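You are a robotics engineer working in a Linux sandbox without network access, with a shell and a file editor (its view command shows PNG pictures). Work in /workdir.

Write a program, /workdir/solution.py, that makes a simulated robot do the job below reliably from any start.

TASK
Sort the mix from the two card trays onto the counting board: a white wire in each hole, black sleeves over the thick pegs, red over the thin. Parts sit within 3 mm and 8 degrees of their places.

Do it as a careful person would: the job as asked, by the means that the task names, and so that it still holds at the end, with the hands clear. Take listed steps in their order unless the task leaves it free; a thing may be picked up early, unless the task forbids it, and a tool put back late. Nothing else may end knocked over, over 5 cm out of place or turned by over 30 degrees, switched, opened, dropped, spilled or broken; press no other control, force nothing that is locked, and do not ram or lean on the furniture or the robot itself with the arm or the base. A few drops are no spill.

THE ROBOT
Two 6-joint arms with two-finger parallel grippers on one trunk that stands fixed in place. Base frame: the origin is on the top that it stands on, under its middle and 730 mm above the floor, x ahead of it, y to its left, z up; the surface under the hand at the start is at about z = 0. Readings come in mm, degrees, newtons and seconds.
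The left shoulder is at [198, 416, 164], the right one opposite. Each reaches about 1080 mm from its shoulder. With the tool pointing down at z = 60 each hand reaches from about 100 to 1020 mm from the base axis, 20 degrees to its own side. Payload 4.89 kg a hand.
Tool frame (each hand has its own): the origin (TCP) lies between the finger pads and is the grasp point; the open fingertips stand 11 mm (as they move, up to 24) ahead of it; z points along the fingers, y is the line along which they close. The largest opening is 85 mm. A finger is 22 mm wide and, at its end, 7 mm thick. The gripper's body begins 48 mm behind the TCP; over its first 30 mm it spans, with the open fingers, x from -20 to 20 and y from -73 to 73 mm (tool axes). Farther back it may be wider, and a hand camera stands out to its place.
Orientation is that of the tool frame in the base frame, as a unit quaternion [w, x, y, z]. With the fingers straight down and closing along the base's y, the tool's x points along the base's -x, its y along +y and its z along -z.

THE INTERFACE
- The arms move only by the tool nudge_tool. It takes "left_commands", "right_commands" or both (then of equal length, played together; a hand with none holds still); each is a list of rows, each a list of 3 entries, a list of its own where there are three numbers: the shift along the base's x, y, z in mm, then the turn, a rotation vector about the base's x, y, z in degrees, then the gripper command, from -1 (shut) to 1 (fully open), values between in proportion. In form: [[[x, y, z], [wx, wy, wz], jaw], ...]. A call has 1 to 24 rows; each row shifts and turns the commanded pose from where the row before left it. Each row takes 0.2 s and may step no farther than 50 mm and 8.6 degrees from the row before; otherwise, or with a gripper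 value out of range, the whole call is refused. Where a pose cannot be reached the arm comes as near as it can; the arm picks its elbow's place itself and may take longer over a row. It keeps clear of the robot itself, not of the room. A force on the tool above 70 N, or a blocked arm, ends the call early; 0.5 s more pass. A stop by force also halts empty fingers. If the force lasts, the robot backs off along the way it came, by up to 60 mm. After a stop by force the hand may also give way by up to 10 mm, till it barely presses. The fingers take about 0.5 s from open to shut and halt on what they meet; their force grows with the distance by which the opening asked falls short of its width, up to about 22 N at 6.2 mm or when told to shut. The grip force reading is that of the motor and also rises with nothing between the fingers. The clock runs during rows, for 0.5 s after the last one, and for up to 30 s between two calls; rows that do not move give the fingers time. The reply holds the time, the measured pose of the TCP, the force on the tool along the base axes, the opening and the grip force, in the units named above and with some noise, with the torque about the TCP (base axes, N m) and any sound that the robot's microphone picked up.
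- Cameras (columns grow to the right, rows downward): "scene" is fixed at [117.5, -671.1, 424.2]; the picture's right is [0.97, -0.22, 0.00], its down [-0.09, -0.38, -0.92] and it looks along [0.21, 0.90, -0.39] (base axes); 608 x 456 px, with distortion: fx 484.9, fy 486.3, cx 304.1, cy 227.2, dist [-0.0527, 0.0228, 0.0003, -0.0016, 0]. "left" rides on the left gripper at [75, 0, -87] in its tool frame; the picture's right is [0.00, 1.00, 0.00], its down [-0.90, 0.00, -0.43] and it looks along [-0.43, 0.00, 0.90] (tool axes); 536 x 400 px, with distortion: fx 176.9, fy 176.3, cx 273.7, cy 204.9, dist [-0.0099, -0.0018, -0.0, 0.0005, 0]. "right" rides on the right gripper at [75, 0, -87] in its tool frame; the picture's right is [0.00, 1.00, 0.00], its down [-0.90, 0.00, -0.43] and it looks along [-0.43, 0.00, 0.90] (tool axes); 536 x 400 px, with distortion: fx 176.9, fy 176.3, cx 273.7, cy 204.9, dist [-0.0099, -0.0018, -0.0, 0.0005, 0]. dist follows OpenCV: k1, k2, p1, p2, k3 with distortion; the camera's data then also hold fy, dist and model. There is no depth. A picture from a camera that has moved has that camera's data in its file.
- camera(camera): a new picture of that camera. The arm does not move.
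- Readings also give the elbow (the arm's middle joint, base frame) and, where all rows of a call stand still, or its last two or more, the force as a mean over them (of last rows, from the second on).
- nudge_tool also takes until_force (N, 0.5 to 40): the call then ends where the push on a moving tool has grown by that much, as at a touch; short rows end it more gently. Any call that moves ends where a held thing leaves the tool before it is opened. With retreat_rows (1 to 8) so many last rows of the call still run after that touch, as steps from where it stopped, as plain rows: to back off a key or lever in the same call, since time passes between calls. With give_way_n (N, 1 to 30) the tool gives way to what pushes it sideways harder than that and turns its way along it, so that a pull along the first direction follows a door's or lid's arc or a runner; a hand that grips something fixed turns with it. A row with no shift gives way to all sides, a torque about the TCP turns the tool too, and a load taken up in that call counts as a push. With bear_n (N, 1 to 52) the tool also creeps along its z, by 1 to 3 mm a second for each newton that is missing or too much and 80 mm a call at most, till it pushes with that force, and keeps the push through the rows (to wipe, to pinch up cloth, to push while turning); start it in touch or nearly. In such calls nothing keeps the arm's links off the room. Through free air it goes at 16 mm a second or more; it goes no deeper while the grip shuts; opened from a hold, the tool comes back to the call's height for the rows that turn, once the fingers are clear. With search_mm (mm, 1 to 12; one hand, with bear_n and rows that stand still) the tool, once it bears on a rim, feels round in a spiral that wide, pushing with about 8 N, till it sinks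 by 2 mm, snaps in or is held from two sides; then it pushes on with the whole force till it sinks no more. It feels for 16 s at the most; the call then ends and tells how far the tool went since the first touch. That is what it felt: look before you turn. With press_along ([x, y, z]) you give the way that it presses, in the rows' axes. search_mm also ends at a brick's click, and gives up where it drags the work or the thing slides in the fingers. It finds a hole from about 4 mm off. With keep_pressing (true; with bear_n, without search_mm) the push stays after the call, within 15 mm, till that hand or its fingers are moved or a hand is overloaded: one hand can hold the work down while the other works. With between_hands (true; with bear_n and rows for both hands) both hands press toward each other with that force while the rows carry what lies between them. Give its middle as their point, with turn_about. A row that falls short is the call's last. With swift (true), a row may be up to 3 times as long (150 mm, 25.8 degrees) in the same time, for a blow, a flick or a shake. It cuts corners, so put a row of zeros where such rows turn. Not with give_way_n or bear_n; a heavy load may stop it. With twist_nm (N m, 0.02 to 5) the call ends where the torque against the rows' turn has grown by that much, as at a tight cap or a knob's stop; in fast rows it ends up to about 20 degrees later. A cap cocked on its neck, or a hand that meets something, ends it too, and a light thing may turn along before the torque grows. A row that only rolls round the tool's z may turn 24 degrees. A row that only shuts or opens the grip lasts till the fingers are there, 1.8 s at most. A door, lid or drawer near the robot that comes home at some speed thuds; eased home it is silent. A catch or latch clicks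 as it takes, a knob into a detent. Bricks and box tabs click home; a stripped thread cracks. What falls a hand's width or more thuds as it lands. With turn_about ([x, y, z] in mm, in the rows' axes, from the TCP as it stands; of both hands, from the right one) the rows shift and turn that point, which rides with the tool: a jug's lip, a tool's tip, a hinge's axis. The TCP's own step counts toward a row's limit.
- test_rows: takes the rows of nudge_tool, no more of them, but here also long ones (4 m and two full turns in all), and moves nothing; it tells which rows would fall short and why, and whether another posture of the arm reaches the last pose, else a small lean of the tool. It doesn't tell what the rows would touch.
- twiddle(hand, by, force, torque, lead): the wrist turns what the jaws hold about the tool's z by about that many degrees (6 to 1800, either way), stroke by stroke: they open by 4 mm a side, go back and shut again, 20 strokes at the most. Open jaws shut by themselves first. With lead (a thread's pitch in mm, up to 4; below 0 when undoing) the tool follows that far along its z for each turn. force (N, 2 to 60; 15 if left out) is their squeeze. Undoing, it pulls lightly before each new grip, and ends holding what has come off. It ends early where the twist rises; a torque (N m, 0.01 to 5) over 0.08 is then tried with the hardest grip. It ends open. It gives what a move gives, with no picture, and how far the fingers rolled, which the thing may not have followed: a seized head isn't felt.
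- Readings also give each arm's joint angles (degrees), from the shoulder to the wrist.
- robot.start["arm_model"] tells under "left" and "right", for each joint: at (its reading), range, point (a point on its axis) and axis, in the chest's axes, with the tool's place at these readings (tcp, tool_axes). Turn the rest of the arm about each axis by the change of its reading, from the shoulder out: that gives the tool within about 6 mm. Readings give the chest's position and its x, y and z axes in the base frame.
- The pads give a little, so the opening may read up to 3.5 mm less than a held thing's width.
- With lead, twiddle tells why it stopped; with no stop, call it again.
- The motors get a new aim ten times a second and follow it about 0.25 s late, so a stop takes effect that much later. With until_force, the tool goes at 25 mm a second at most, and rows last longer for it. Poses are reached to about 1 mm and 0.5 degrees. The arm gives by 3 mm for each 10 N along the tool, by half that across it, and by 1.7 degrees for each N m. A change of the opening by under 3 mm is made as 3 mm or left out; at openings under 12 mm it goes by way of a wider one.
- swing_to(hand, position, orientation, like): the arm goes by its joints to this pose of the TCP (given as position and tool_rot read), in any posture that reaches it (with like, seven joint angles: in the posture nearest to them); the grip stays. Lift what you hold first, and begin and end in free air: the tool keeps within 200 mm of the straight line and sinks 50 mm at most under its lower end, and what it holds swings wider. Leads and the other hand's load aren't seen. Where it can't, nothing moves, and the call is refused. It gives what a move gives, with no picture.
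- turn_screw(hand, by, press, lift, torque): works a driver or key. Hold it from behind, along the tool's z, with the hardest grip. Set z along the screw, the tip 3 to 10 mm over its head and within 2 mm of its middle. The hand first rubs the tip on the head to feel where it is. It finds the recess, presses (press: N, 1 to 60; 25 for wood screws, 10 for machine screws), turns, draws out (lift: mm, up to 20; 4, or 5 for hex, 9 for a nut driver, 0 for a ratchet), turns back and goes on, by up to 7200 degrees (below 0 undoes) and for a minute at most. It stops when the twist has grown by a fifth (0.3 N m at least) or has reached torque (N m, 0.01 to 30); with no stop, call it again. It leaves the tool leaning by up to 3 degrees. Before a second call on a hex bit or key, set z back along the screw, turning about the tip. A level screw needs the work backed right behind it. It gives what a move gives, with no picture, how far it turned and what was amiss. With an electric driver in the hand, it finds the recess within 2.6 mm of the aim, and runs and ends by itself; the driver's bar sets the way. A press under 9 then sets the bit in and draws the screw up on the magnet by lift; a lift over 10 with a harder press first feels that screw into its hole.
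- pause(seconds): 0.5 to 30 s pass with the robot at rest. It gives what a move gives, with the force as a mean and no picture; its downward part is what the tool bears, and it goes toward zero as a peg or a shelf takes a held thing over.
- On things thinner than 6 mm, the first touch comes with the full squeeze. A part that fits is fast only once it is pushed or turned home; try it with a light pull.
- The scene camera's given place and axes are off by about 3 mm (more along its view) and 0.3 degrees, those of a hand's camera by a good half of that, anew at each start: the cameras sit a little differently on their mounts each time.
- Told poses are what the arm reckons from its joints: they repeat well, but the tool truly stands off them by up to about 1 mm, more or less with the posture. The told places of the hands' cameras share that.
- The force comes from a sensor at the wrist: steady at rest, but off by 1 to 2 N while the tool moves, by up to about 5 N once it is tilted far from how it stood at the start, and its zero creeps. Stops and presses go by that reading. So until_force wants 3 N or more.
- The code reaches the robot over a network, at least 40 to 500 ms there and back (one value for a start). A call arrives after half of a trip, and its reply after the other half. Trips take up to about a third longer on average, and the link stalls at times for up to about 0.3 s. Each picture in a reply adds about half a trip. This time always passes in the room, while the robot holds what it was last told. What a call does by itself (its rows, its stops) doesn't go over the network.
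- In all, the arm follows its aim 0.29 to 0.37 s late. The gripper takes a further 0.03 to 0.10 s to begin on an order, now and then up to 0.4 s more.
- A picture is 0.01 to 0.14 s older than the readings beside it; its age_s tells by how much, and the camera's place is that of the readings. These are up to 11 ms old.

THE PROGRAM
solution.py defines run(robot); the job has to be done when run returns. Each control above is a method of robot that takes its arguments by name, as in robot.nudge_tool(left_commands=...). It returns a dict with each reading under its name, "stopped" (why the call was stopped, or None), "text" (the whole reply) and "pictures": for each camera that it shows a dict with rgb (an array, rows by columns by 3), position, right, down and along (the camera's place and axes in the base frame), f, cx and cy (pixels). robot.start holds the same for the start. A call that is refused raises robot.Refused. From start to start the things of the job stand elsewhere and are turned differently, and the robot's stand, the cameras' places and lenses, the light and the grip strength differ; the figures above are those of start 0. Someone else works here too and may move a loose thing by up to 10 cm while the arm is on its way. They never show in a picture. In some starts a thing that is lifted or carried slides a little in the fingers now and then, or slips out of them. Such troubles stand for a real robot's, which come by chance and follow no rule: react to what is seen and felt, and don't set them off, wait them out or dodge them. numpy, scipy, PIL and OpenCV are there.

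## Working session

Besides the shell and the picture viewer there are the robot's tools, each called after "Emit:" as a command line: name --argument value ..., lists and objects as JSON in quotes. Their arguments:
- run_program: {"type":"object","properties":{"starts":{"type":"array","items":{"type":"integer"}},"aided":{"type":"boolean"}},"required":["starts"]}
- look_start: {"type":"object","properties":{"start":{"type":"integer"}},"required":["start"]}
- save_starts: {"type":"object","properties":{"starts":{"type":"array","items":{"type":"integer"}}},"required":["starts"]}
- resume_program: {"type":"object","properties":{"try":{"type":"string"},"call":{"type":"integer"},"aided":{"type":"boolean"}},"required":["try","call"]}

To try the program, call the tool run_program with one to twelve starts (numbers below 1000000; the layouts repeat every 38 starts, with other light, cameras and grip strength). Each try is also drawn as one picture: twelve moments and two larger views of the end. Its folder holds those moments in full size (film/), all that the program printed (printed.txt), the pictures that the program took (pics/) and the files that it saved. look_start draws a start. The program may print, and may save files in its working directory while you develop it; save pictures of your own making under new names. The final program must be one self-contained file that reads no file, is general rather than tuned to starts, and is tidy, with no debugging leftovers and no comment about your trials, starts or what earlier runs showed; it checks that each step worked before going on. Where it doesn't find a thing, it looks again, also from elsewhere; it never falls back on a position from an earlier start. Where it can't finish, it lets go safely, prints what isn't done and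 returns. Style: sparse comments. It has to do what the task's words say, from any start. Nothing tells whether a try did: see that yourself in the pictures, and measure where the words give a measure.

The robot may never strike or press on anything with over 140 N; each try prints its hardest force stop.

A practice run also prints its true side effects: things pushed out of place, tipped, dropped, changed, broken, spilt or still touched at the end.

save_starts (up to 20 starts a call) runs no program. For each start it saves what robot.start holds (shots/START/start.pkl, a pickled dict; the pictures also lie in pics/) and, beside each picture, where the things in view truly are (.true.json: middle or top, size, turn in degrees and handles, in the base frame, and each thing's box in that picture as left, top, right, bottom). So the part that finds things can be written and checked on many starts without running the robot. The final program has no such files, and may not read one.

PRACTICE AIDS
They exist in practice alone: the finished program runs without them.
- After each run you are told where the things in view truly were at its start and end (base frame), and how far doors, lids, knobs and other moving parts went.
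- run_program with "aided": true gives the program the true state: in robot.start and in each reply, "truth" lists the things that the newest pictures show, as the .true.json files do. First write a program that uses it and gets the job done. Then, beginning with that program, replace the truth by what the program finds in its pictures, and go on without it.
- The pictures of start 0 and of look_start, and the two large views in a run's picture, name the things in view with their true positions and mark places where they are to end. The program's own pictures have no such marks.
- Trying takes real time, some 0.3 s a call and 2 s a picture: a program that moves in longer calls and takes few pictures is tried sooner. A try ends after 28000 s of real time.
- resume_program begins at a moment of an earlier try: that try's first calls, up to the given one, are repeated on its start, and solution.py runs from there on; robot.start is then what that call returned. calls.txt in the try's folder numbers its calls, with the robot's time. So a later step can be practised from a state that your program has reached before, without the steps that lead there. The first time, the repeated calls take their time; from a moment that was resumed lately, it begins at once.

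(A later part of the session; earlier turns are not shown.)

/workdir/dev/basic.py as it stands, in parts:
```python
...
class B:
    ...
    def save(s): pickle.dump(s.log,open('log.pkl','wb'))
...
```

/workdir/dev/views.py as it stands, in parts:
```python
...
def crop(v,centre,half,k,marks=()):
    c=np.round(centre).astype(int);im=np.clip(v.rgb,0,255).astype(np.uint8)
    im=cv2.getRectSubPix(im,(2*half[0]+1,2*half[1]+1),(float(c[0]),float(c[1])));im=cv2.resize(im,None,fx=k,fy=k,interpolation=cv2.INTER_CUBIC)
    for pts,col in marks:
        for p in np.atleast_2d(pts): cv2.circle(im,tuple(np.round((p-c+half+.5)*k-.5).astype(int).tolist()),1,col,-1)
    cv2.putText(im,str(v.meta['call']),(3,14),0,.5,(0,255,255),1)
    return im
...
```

Emit:
run_program --starts '[57003,57042,57081,57121,57160,57199,57238,57277,57316,57355,57394,57455]'

```text
start 57003: the program ran to its end; ended at 832 s after 377 calls; force stops 0; side effects: none; picture: runs/047_start57003/film.png
truly, at the start (base frame, mm): white wire offcut middle [412.0, 582.0, 13.0], turned 159.0 degrees; black rubber sleeve middle [472.0, 558.0, 10.0], turned 178.0 degrees; red plastic sleeve middle [449.0, 498.0, 8.0], turned 177.0 degrees; white wire offcut middle [384.0, 524.0, 13.0], turned -24.0 degrees; black rubber sleeve middle [420.0, 437.0, 10.0], turned 178.0 degrees; black rubber sleeve middle [338.0, 580.0, 10.0], turned 178.0 degrees; white wire offcut middle [362.0, 462.0, 13.0], turned 158.0 degrees; red plastic sleeve middle [307.0, 509.0, 8.0], turned 178.0 degrees; red plastic sleeve middle [227.0, -75.0, 8.0], turned 29.0 degrees; white wire offcut middle [292.0, -68.0, 13.0], turned 29.0 degrees; black rubber sleeve middle [361.0, -78.0, 10.0], turned 29.0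 degrees; black rubber sleeve middle [238.0, -142.0, 10.0], turned 29.0 degrees; white wire offcut middle [306.0, -132.0, 13.0], turned -171.0 degrees; red plastic sleeve middle [376.0, -154.0, 8.0], turned 29.0 degrees; white wire offcut middle [314.0, -194.0, 13.0], turned 12.0 degrees; black rubber sleeve middle [250.0, -209.0, 10.0], turned 29.0 degrees
truly, at the end (base frame, mm): white wire offcut middle [437.0, 263.0, 43.0], turned -89.0 degrees; black rubber sleeve middle [383.0, 263.0, 29.0], turned -73.0 degrees; red plastic sleeve middle [333.0, 221.0, 26.0], turned 29.0 degrees; white wire offcut middle [436.0, 306.0, 43.0], turned -85.0 degrees; black rubber sleeve middle [383.0, 221.0, 29.0], turned 46.0 degrees; black rubber sleeve middle [383.0, 305.0, 29.0], turned -67.0 degrees; white wire offcut middle [437.0, 221.0, 43.0], turned 20.0 degrees; red plastic sleeve middle [333.0, 263.0, 26.0], turned -96.0 degrees; red plastic sleeve middle [333.0, 179.0, 26.0], turned 94.0 degrees; white wire offcut middle [437.0, 179.0, 43.0], turned 5.0 degrees; black rubber sleeve middle [383.0, 179.0, 29.0], turned 72.0 degrees; black rubber sleeve middle [383.0, 136.0, 29.0], turned 79.0 degrees; white wire offcut middle [437.0, 95.0, 43.0], turned 95.0 degrees; red plastic sleeve middle [333.0, 137.0, 26.0], turned 92.0 degrees; white wire offcut middle [437.0, 137.0, 43.0], turned 83.0 degrees; black rubber sleeve middle [383.0, 95.0, 29.0], turned 51.0 degrees
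All parts are in place.

start 57042: the program ran to its end; ended at 872 s after 406 calls; force stops 0; side effects: none; picture: runs/047_start57042/film.png
truly, at the start (base frame, mm): white wire offcut middle [286.0, 589.0, 13.0], turned -177.0 degrees; black rubber sleeve middle [351.0, 593.0, 10.0], turned -158.0 degrees; red plastic sleeve middle [354.0, 529.0, 8.0], turned -158.0 degrees; white wire offcut middle [284.0, 525.0, 13.0], turned 0.0 degrees; black rubber sleeve middle [354.0, 461.0, 10.0], turned -158.0 degrees; black rubber sleeve middle [220.0, 558.0, 10.0], turned -158.0 degrees; white wire offcut middle [290.0, 459.0, 13.0], turned -178.0 degrees; red plastic sleeve middle [220.0, 480.0, 8.0], turned -158.0 degrees; red plastic sleeve middle [279.0, -77.0, 8.0], turned 5.0 degrees; white wire offcut middle [342.0, -97.0, 13.0], turned 5.0 degrees; black rubber sleeve middle [401.0, -135.0, 10.0], turned 5.0 degrees; black rubber sleeve middle [262.0, -143.0, 10.0], turned 5.0 degrees; white wire offcut middle [328.0, -162.0, 13.0], turned 165.0 degrees; red plastic sleeve middle [383.0, -210.0, 8.0], turned 5.0 degrees; white wire offcut middle [310.0, -221.0, 13.0], turned -13.0 degrees; black rubber sleeve middle [246.0, -209.0, 10.0], turned 5.0 degrees
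truly, at the end (base frame, mm): 
All parts are in place.

start 57081: the program ran to its end; ended at 862 s after 391 calls; force stops 0; side effects: none; picture: runs/047_start57081/film.png
truly, at the start (base frame, mm): white wire offcut middle [302.0, 606.0, 13.0], turned 177.0 degrees; black rubber sleeve middle [366.0, 603.0, 10.0], turned -164.0 degrees; red plastic sleeve middle [363.0, 539.0, 8.0], turned -164.0 degrees; white wire offcut middle [293.0, 543.0, 13.0], turned -6.0 degrees; black rubber sleeve middle [356.0, 472.0, 10.0], turned -164.0 degrees; black rubber sleeve middle [232.0, 582.0, 10.0], turned -164.0 degrees; white wire offcut middle [292.0, 477.0, 13.0], turned 176.0 degrees; red plastic sleeve middle [225.0, 504.0, 8.0], turned -164.0 degrees; red plastic sleeve middle [222.0, 0.0, 8.0], turned 5.0 degrees; white wire offcut middle [285.0, -20.0, 13.0], turned 5.0 degrees; black rubber sleeve middle [344.0, -57.0, 10.0], turned 5.0 degrees; black rubber sleeve middle [205.0, -66.0, 10.0], turned 5.0 degrees; white wire offcut middle [271.0, -85.0, 13.0], turned 165.0 degrees; red plastic sleeve middle [326.0, -133.0, 8.0], turned 5.0 degrees; white wire offcut middle [253.0, -144.0, 13.0], turned -12.0 degrees; black rubber sleeve middle [189.0, -132.0, 10.0], turned 5.0 degrees
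truly, at the end (base frame, mm): white wire offcut middle [437.0, 305.0, 43.0], turned -85.0 degrees; black rubber sleeve middle [383.0, 221.0, 29.0], turned 29.0 degrees; red plastic sleeve middle [333.0, 221.0, 26.0], turned 18.0 degrees; white wire offcut middle [437.0, 263.0, 43.0], turned -95.0 degrees; black rubber sleeve middle [383.0, 263.0, 29.0], turned -74.0 degrees; black rubber sleeve middle [383.0, 305.0, 29.0], turned -79.0 degrees; white wire offcut middle [437.0, 221.0, 43.0], turned 22.0 degrees; red plastic sleeve middle [333.0, 179.0, 26.0], turned 66.0 degrees; red plastic sleeve middle [333.0, 263.0, 26.0], turned -106.0 degrees; white wire offcut middle [437.0, 95.0, 43.0], turned 69.0 degrees; black rubber sleeve middle [383.0, 179.0, 29.0], turned 71.0 degrees; black rubber sleeve middle [383.0, 137.0, 29.0], turned 76.0 degrees; white wire offcut middle [437.0, 136.0, 43.0], turned 1.0 degrees; red plastic sleeve middle [333.0, 137.0, 26.0], turned 87.0 degrees; white wire offcut middle [437.0, 179.0, 43.0], turned 6.0 degrees; black rubber sleeve middle [383.0, 95.0, 29.0], turned 69.0 degrees
All parts are in place.

start 57121: the program ran to its end; ended at 906 s after 402 calls; force stops 0; side effects: none; picture: runs/047_start57121/film.png
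truly, at the start (base frame, mm): white wire offcut middle [341.0, 583.0, 13.0], turned 177.0 degrees; black rubber sleeve middle [406.0, 580.0, 10.0], turned -164.0 degrees; red plastic sleeve middle [403.0, 516.0, 8.0], turned -164.0 degrees; white wire offcut middle [333.0, 520.0, 13.0], turned -6.0 degrees; black rubber sleeve middle [396.0, 449.0, 10.0], turned -164.0 degrees; black rubber sleeve middle [272.0, 559.0, 10.0], turned -164.0 degrees; white wire offcut middle [332.0, 454.0, 13.0], turned 176.0 degrees; red plastic sleeve middle [265.0, 481.0, 8.0], turned -164.0 degrees; red plastic sleeve middle [240.0, 8.0, 8.0], turned -1.0 degrees; white wire offcut middle [301.0, -18.0, 13.0], turned -1.0 degrees; black rubber sleeve middle [356.0, -61.0, 10.0], turned -1.0 degrees; black rubber sleeve middle [216.0, -56.0, 10.0], turned -1.0 degrees; white wire offcut middle [281.0, -81.0, 13.0], turned 159.0 degrees; red plastic sleeve middle [330.0, -135.0, 8.0], turned -1.0 degrees; white wire offcut middle [257.0, -139.0, 13.0], turned -18.0 degrees; black rubber sleeve middle [194.0, -120.0, 10.0], turned -1.0 degrees
truly, at the end (base frame, mm): white wire offcut middle [437.0, 305.0, 43.0], turned -85.0 degrees; black rubber sleeve middle [383.0, 221.0, 29.0], turned 14.0 degrees; red plastic sleeve middle [333.0, 221.0, 26.0], turned -95.0 degrees; white wire offcut middle [437.0, 220.0, 43.0], turned 21.0 degrees; black rubber sleeve middle [383.0, 263.0, 29.0], turned -73.0 degrees; black rubber sleeve middle [383.0, 305.0, 29.0], turned -179.0 degrees; red plastic sleeve middle [333.0, 179.0, 26.0], turned 26.0 degrees; red plastic sleeve middle [333.0, 263.0, 26.0], turned -104.0 degrees; white wire offcut middle [436.0, 178.0, 43.0], turned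 5.0 degrees; black rubber sleeve middle [383.0, 179.0, 29.0], turned 75.0 degrees; black rubber sleeve middle [383.0, 137.0, 29.0], turned 95.0 degrees; white wire offcut middle [436.0, 137.0, 43.0], turned 0.0 degrees; red plastic sleeve middle [333.0, 137.0, 26.0], turned 67.0 degrees; white wire offcut middle [437.0, 95.0, 43.0], turned 69.0 degrees; black rubber sleeve middle [383.0, 95.0, 29.0], turned 169.0 degrees; card tray middle [332.0, 519.0, 10.0], turned -95.0 degrees
All parts are in place.

start 57160: the program ran to its end; ended at 853 s after 392 calls; force stops 0; side effects: none; picture: runs/047_start57160/film.png
truly, at the start (base frame, mm): white wire offcut middle [360.0, 583.0, 13.0], turned -171.0 degrees; black rubber sleeve middle [425.0, 593.0, 10.0], turned -153.0 degrees; red plastic sleeve middle [434.0, 530.0, 8.0], turned -153.0 degrees; white wire offcut middle [365.0, 519.0, 13.0], turned 6.0 degrees; black rubber sleeve middle [440.0, 462.0, 10.0], turned -153.0 degrees; black rubber sleeve middle [297.0, 546.0, 10.0], turned -153.0 degrees; white wire offcut middle [377.0, 454.0, 13.0], turned -172.0 degrees; red plastic sleeve middle [306.0, 468.0, 8.0], turned -153.0 degrees; red plastic sleeve middle [381.0, -75.0, 8.0], turned 32.0 degrees; white wire offcut middle [446.0, -63.0, 13.0], turned 33.0 degrees; black rubber sleeve middle [516.0, -69.0, 10.0], turned 32.0 degrees; black rubber sleeve middle [396.0, -141.0, 10.0], turned 32.0 degrees; white wire offcut middle [464.0, -127.0, 13.0], turned -168.0 degrees; red plastic sleeve middle [535.0, -145.0, 8.0], turned 33.0 degrees; white wire offcut middle [475.0, -188.0, 13.0], turned 15.0 degrees; black rubber sleeve middle [413.0, -207.0, 10.0], turned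 32.0 degrees
truly, at the end (base frame, mm): 
All parts are in place.

start 57199: the program ran to its end; ended at 837 s after 383 calls; force stops 0; side effects: none; picture: runs/047_start57199/film.png
truly, at the start (base frame, mm): white wire offcut middle [465.0, 598.0, 13.0], turned 165.0 degrees; black rubber sleeve middle [528.0, 581.0, 10.0], turned -176.0 degrees; red plastic sleeve middle [511.0, 519.0, 8.0], turned -176.0 degrees; white wire offcut middle [444.0, 538.0, 13.0], turned -18.0 degrees; black rubber sleeve middle [490.0, 455.0, 10.0], turned -176.0 degrees; black rubber sleeve middle [393.0, 589.0, 10.0], turned -176.0 degrees; white wire offcut middle [429.0, 473.0, 13.0], turned 164.0 degrees; red plastic sleeve middle [369.0, 515.0, 8.0], turned -176.0 degrees; red plastic sleeve middle [260.0, 3.0, 8.0], turned -12.0 degrees; white wire offcut middle [315.0, -35.0, 13.0], turned -12.0 degrees; black rubber sleeve middle [360.0, -88.0, 10.0], turned -12.0 degrees; black rubber sleeve middle [224.0, -55.0, 10.0], turned -12.0 degrees; white wire offcut middle [282.0, -92.0, 13.0], turned 148.0 degrees; red plastic sleeve middle [320.0, -155.0, 8.0], turned -12.0 degrees; white wire offcut middle [247.0, -144.0, 13.0], turned -30.0 degrees; black rubber sleeve middle [190.0, -114.0, 10.0], turned -12.0 degrees
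truly, at the end (base frame, mm): white wire offcut middle [437.0, 306.0, 43.0], turned -85.0 degrees; black rubber sleeve middle [383.0, 221.0, 29.0], turned 29.0 degrees; red plastic sleeve middle [333.0, 263.0, 26.0], turned -95.0 degrees; black rubber sleeve middle [383.0, 263.0, 29.0], turned -83.0 degrees; black rubber sleeve middle [383.0, 305.0, 29.0], turned -109.0 degrees; white wire offcut middle [437.0, 221.0, 43.0], turned 20.0 degrees; red plastic sleeve middle [333.0, 221.0, 26.0], turned 34.0 degrees; red plastic sleeve middle [333.0, 179.0, 26.0], turned 13.0 degrees; white wire offcut middle [438.0, 95.0, 43.0], turned 69.0 degrees; black rubber sleeve middle [383.0, 179.0, 29.0], turned 76.0 degrees; black rubber sleeve middle [383.0, 95.0, 29.0], turned 75.0 degrees; white wire offcut middle [437.0, 137.0, 43.0], turned 0.0 degrees; red plastic sleeve middle [333.0, 137.0, 26.0], turned 84.0 degrees; white wire offcut middle [437.0, 179.0, 43.0], turned 5.0 degrees; black rubber sleeve middle [383.0, 137.0, 29.0], turned 79.0 degrees; card tray middle [445.0, 535.0, 10.0], turned -107.0 degrees
All parts are in place.

start 57238: the program ran to its end; ended at 769 s after 385 calls; force stops 0; side effects: none; picture: runs/047_start57238/film.png
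truly, at the start (base frame, mm): white wire offcut middle [287.0, 585.0, 13.0], turned -167.0 degrees; black rubber sleeve middle [351.0, 600.0, 10.0], turned -148.0 degrees; red plastic sleeve middle [365.0, 538.0, 8.0], turned -148.0 degrees; white wire offcut middle [297.0, 522.0, 13.0], turned 10.0 degrees; black rubber sleeve middle [376.0, 471.0, 10.0], turned -148.0 degrees; black rubber sleeve middle [227.0, 543.0, 10.0], turned -148.0 degrees; white wire offcut middle [314.0, 458.0, 13.0], turned -168.0 degrees; red plastic sleeve middle [242.0, 466.0, 8.0], turned -148.0 degrees; red plastic sleeve middle [293.0, -16.0, 8.0], turned 5.0 degrees; white wire offcut middle [357.0, -35.0, 13.0], turned 6.0 degrees; black rubber sleeve middle [416.0, -71.0, 10.0], turned 6.0 degrees; black rubber sleeve middle [277.0, -81.0, 10.0], turned 6.0 degrees; white wire offcut middle [343.0, -99.0, 13.0], turned 166.0 degrees; red plastic sleeve middle [399.0, -147.0, 8.0], turned 6.0 degrees; white wire offcut middle [326.0, -159.0, 13.0], turned -12.0 degrees; black rubber sleeve middle [262.0, -148.0, 10.0], turned 6.0 degrees
truly, at the end (base frame, mm): 
All parts are in place.

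start 57277: the program ran to its end; ended at 839 s after 384 calls; force stops 0; side effects: none; picture: runs/047_start57277/film.png
truly, at the start (base frame, mm): white wire offcut middle [329.0, 580.0, 13.0], turned -164.0 degrees; black rubber sleeve middle [392.0, 599.0, 10.0], turned -145.0 degrees; red plastic sleeve middle [410.0, 537.0, 8.0], turned -145.0 degrees; white wire offcut middle [343.0, 518.0, 13.0], turned 14.0 degrees; black rubber sleeve middle [425.0, 471.0, 10.0], turned -145.0 degrees; black rubber sleeve middle [272.0, 534.0, 10.0], turned -145.0 degrees; white wire offcut middle [363.0, 455.0, 13.0], turned -165.0 degrees; red plastic sleeve middle [291.0, 459.0, 8.0], turned -145.0 degrees; red plastic sleeve middle [287.0, -32.0, 8.0], turned -11.0 degrees; white wire offcut middle [342.0, -68.0, 13.0], turned -10.0 degrees; black rubber sleeve middle [389.0, -120.0, 10.0], turned -11.0 degrees; black rubber sleeve middle [252.0, -90.0, 10.0], turned -11.0 degrees; white wire offcut middle [311.0, -126.0, 13.0], turned 149.0 degrees; red plastic sleeve middle [351.0, -188.0, 8.0], turned -11.0 degrees; white wire offcut middle [278.0, -179.0, 13.0], turned -28.0 degrees; black rubber sleeve middle [219.0, -150.0, 10.0], turned -11.0 degrees
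truly, at the end (base frame, mm): black rubber sleeve middle [383.0, 263.0, 29.0], turned -83.0 degrees; red plastic sleeve middle [333.0, 263.0, 26.0], turned -83.0 degrees; white wire offcut middle [437.0, 305.0, 43.0], turned -84.0 degrees; black rubber sleeve middle [383.0, 221.0, 29.0], turned 17.0 degrees; black rubber sleeve middle [383.0, 305.0, 29.0], turned -99.0 degrees; white wire offcut middle [436.0, 221.0, 43.0], turned -105.0 degrees; red plastic sleeve middle [333.0, 221.0, 26.0], turned 36.0 degrees; red plastic sleeve middle [333.0, 179.0, 26.0], turned 67.0 degrees; white wire offcut middle [437.0, 95.0, 43.0], turned 69.0 degrees; black rubber sleeve middle [383.0, 179.0, 29.0], turned 68.0 degrees; black rubber sleeve middle [383.0, 137.0, 29.0], turned 72.0 degrees; white wire offcut middle [437.0, 137.0, 43.0], turned 76.0 degrees; red plastic sleeve middle [333.0, 137.0, 26.0], turned 76.0 degrees; white wire offcut middle [437.0, 179.0, 43.0], turned 6.0 degrees; black rubber sleeve middle [383.0, 95.0, 29.0], turned 77.0 degrees; card tray middle [346.0, 516.0, 10.0], turned -75.0 degrees
All parts are in place.

start 57316: the program ran to its end; ended at 943 s after 391 calls; force stops 0; side effects: none; picture: runs/047_start57316/film.png
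truly, at the start (base frame, mm): white wire offcut middle [315.0, 613.0, 13.0], turned -163.0 degrees; black rubber sleeve middle [377.0, 632.0, 10.0], turned -144.0 degrees; red plastic sleeve middle [396.0, 571.0, 8.0], turned -144.0 degrees; white wire offcut middle [329.0, 550.0, 13.0], turned 14.0 degrees; black rubber sleeve middle [412.0, 504.0, 10.0], turned -144.0 degrees; black rubber sleeve middle [258.0, 567.0, 10.0], turned -144.0 degrees; white wire offcut middle [350.0, 488.0, 13.0], turned -164.0 degrees; red plastic sleeve middle [278.0, 491.0, 8.0], turned -144.0 degrees; red plastic sleeve middle [352.0, -70.0, 8.0], turned 19.0 degrees; white wire offcut middle [419.0, -74.0, 13.0], turned 19.0 degrees; black rubber sleeve middle [485.0, -96.0, 10.0], turned 19.0 degrees; black rubber sleeve middle [352.0, -138.0, 10.0], turned 19.0 degrees; white wire offcut middle [421.0, -140.0, 13.0], turned 179.0 degrees; red plastic sleeve middle [486.0, -174.0, 8.0], turned 19.0 degrees; white wire offcut middle [418.0, -202.0, 13.0], turned 2.0 degrees; black rubber sleeve middle [353.0, -206.0, 10.0], turned 19.0 degrees
truly, at the end (base frame, mm): 
All parts are in place.

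start 57355: the program ran to its end; ended at 837 s after 393 calls; force stops 0; side effects: none; picture: runs/047_start57355/film.png
truly, at the start (base frame, mm): white wire offcut middle [383.0, 596.0, 13.0], turned 161.0 degrees; black rubber sleeve middle [444.0, 574.0, 10.0], turned 180.0 degrees; red plastic sleeve middle [423.0, 514.0, 8.0], turned 180.0 degrees; white wire offcut middle [357.0, 537.0, 13.0], turned -22.0 degrees; black rubber sleeve middle [397.0, 451.0, 10.0], turned 180.0 degrees; black rubber sleeve middle [309.0, 591.0, 10.0], turned 180.0 degrees; white wire offcut middle [337.0, 474.0, 13.0], turned 160.0 degrees; red plastic sleeve middle [281.0, 519.0, 8.0], turned 180.0 degrees; red plastic sleeve middle [289.0, -115.0, 8.0], turned 41.0 degrees; white wire offcut middle [352.0, -94.0, 13.0], turned 41.0 degrees; black rubber sleeve middle [422.0, -90.0, 10.0], turned 41.0 degrees; black rubber sleeve middle [314.0, -178.0, 10.0], turned 41.0 degrees; white wire offcut middle [378.0, -154.0, 13.0], turned -159.0 degrees; red plastic sleeve middle [451.0, -162.0, 8.0], turned 41.0 degrees; white wire offcut middle [399.0, -213.0, 13.0], turned 23.0 degrees; black rubber sleeve middle [340.0, -241.0, 10.0], turned 41.0 degrees
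truly, at the end (base frame, mm): 
All parts are in place.

start 57394: the program ran to its end; ended at 825 s after 405 calls; force stops 0; side effects: none; picture: runs/047_start57394/film.png
truly, at the start (base frame, mm): white wire offcut middle [283.0, 543.0, 13.0], turned -177.0 degrees; black rubber sleeve middle [348.0, 547.0, 10.0], turned -158.0 degrees; red plastic sleeve middle [351.0, 483.0, 8.0], turned -158.0 degrees; white wire offcut middle [282.0, 479.0, 13.0], turned 0.0 degrees; black rubber sleeve middle [351.0, 415.0, 10.0], turned -158.0 degrees; black rubber sleeve middle [217.0, 512.0, 10.0], turned -158.0 degrees; white wire offcut middle [287.0, 413.0, 13.0], turned -178.0 degrees; red plastic sleeve middle [218.0, 434.0, 8.0], turned -158.0 degrees; red plastic sleeve middle [191.0, -107.0, 8.0], turned 41.0 degrees; white wire offcut middle [253.0, -85.0, 13.0], turned 42.0 degrees; black rubber sleeve middle [323.0, -80.0, 10.0], turned 42.0 degrees; black rubber sleeve middle [216.0, -170.0, 10.0], turned 42.0 degrees; white wire offcut middle [281.0, -146.0, 13.0], turned -158.0 degrees; red plastic sleeve middle [354.0, -152.0, 8.0], turned 42.0 degrees; white wire offcut middle [302.0, -204.0, 13.0], turned 24.0 degrees; black rubber sleeve middle [243.0, -233.0, 10.0], turned 41.0 degrees
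truly, at the end (base frame, mm): white wire offcut middle [436.0, 304.0, 43.0], turned -84.0 degrees; black rubber sleeve middle [383.0, 263.0, 29.0], turned -81.0 degrees; red plastic sleeve middle [333.0, 263.0, 26.0], turned -82.0 degrees; white wire offcut middle [437.0, 263.0, 43.0], turned -94.0 degrees; black rubber sleeve middle [383.0, 221.0, 29.0], turned 47.0 degrees; black rubber sleeve middle [383.0, 305.0, 29.0], turned -108.0 degrees; white wire offcut middle [437.0, 221.0, 43.0], turned 21.0 degrees; red plastic sleeve middle [333.0, 221.0, 26.0], turned -103.0 degrees; red plastic sleeve middle [333.0, 137.0, 26.0], turned 93.0 degrees; white wire offcut middle [437.0, 137.0, 43.0], turned 0.0 degrees; black rubber sleeve middle [383.0, 95.0, 29.0], turned 83.0 degrees; black rubber sleeve middle [383.0, 179.0, 29.0], turned 77.0 degrees; white wire offcut middle [437.0, 179.0, 43.0], turned -135.0 degrees; red plastic sleeve middle [333.0, 179.0, 26.0], turned 68.0 degrees; white wire offcut middle [437.0, 94.0, 43.0], turned 69.0 degrees; black rubber sleeve middle [383.0, 137.0, 29.0], turned 77.0 degrees
All parts are in place.

start 57455: the program ran to its end; ended at 810 s after 384 calls; force stops 0; side effects: none; picture: runs/047_start57455/film.png
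truly, at the start (base frame, mm): white wire offcut middle [357.0, 585.0, 13.0], turned 169.0 degrees; black rubber sleeve middle [421.0, 573.0, 10.0], turned -172.0 degrees; red plastic sleeve middle [409.0, 510.0, 8.0], turned -172.0 degrees; white wire offcut middle [340.0, 523.0, 13.0], turned -14.0 degrees; black rubber sleeve middle [392.0, 444.0, 10.0], turned -172.0 degrees; black rubber sleeve middle [285.0, 571.0, 10.0], turned -172.0 degrees; white wire offcut middle [329.0, 458.0, 13.0], turned 168.0 degrees; red plastic sleeve middle [267.0, 495.0, 8.0], turned -172.0 degrees; red plastic sleeve middle [282.0, -94.0, 8.0], turned 23.0 degrees; white wire offcut middle [348.0, -93.0, 13.0], turned 23.0 degrees; black rubber sleeve middle [416.0, -111.0, 10.0], turned 23.0 degrees; black rubber sleeve middle [286.0, -161.0, 10.0], turned 23.0 degrees; white wire offcut middle [355.0, -159.0, 13.0], turned -177.0 degrees; red plastic sleeve middle [422.0, -189.0, 8.0], turned 23.0 degrees; white wire offcut middle [356.0, -221.0, 13.0], turned 5.0 degrees; black rubber sleeve middle [291.0, -229.0, 10.0], turned 23.0 degrees
truly, at the end (base frame, mm): 
All parts are in place.
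```

```bash
cd /workdir; python3 - <<'EOF'
import glob, numpy as np
from PIL import Image, ImageDraw
S=[('046',45941),('046',45823)]+[('047',s) for s in (57042,57121,57160,57199,57238,57277,57316,57355,57455)]
t=[]
for r,s in S:
    f=sorted(glob.glob(f'runs/{r}_start{s}/pics/*.png'))[-1]
    im=Image.open(f).convert('RGB').crop((112,65,352,215)).resize((480,300),Image.LANCZOS)
    ImageDraw.Draw(im).text((5,5),f'{s} {f.split("/")[-1]}',fill=(0,0,255)); t.append(np.array(im))
t.append(t[0]*0)
Image.fromarray(np.vstack([np.hstack(t[i:i+3]) for i in range(0,12,3)])).save('dev/l1.png')
EOF
cmp solution.py runs/047_start57455/solution.py && echo same; grep -nE "open\(|pickle|truth|debug|_note|import (os|sys|time)" solution.py
```

```text
same
```

View /workdir/dev/l1.png

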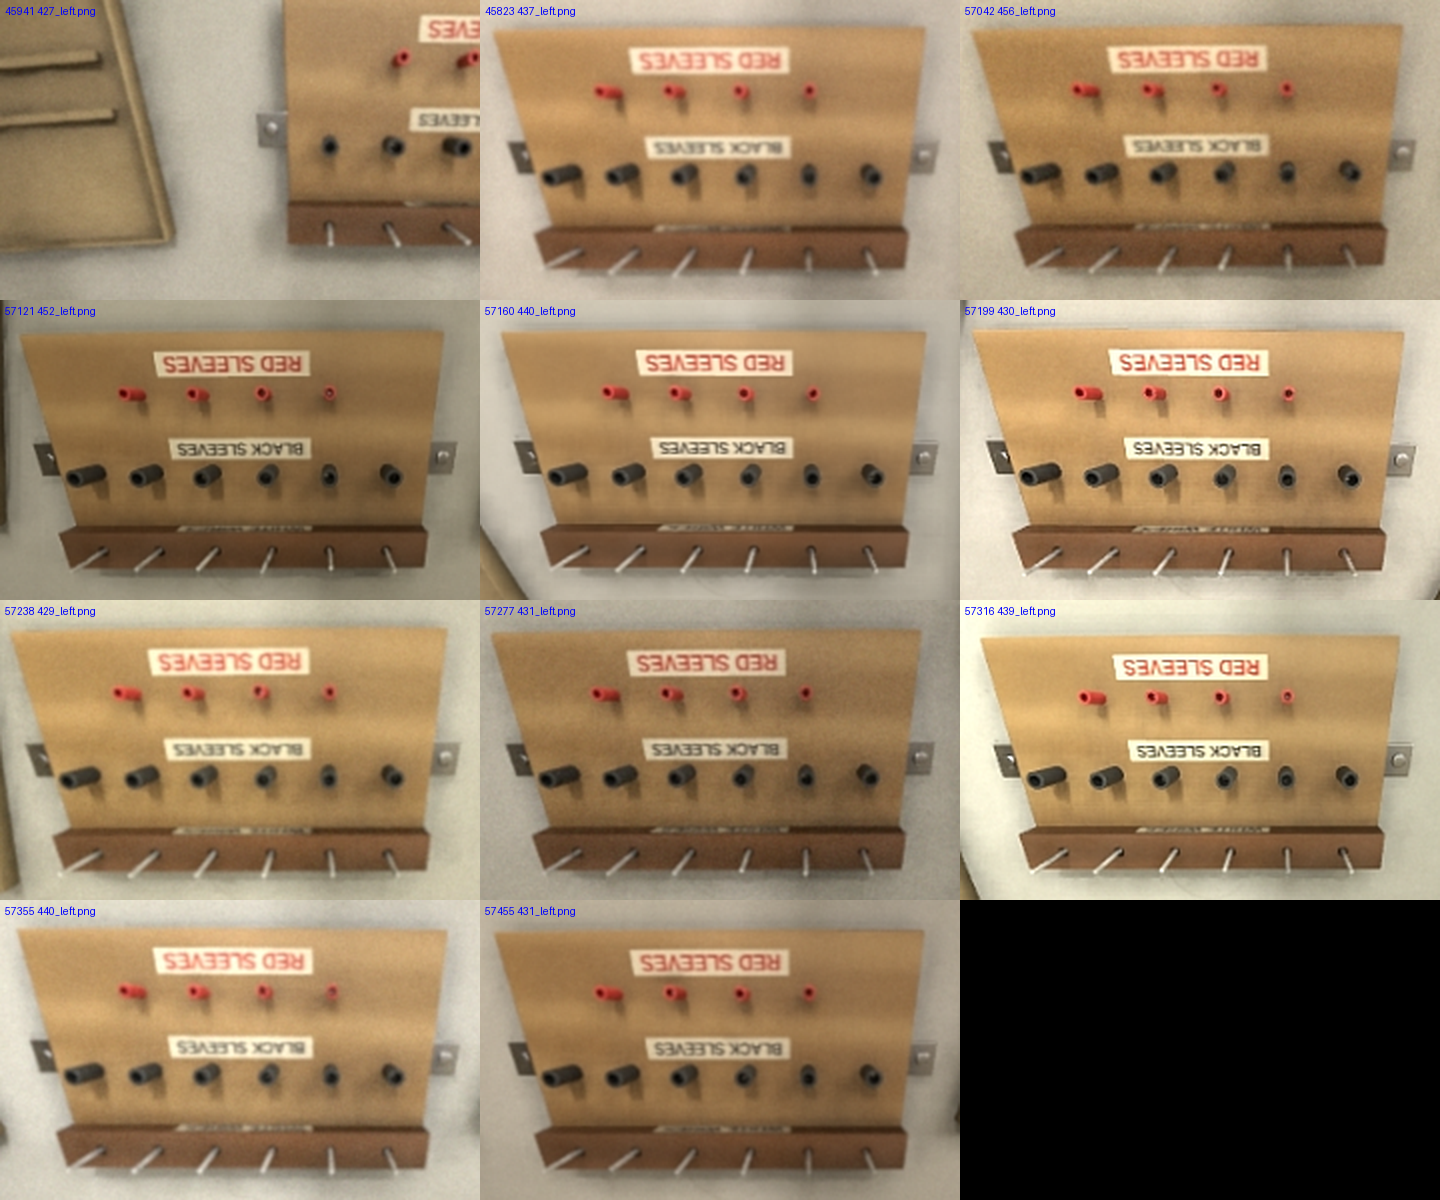

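```bash
cd /workdir; python3 - <<'EOF'
import glob, numpy as np
from PIL import Image, ImageDraw
t=[]
for f in sorted(glob.glob('runs/046_start45941/pics/*.png'))[-4:]:
    im=Image.open(f).convert('RGB').crop((110,50,490,230)).resize((760,360),Image.LANCZOS)
    ImageDraw.Draw(im).text((5,5),f.split("/")[-1],fill=(0,0,255)); t.append(np.array(im))
Image.fromarray(np.vstack([np.hstack(t[:2]),np.hstack(t[2:])])).save('dev/l1.png')
EOF
```

```text
(no output)
```

View /workdir/dev/l1.png

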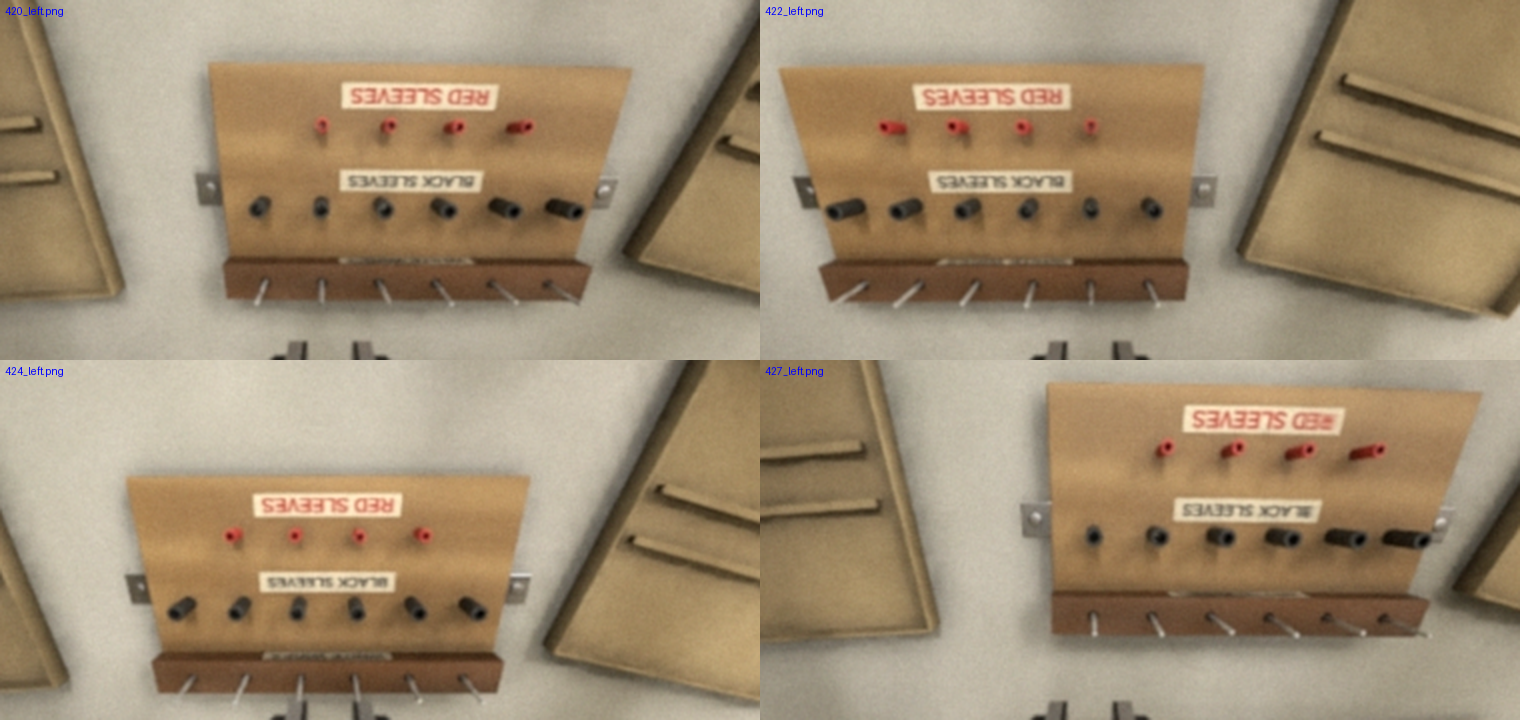

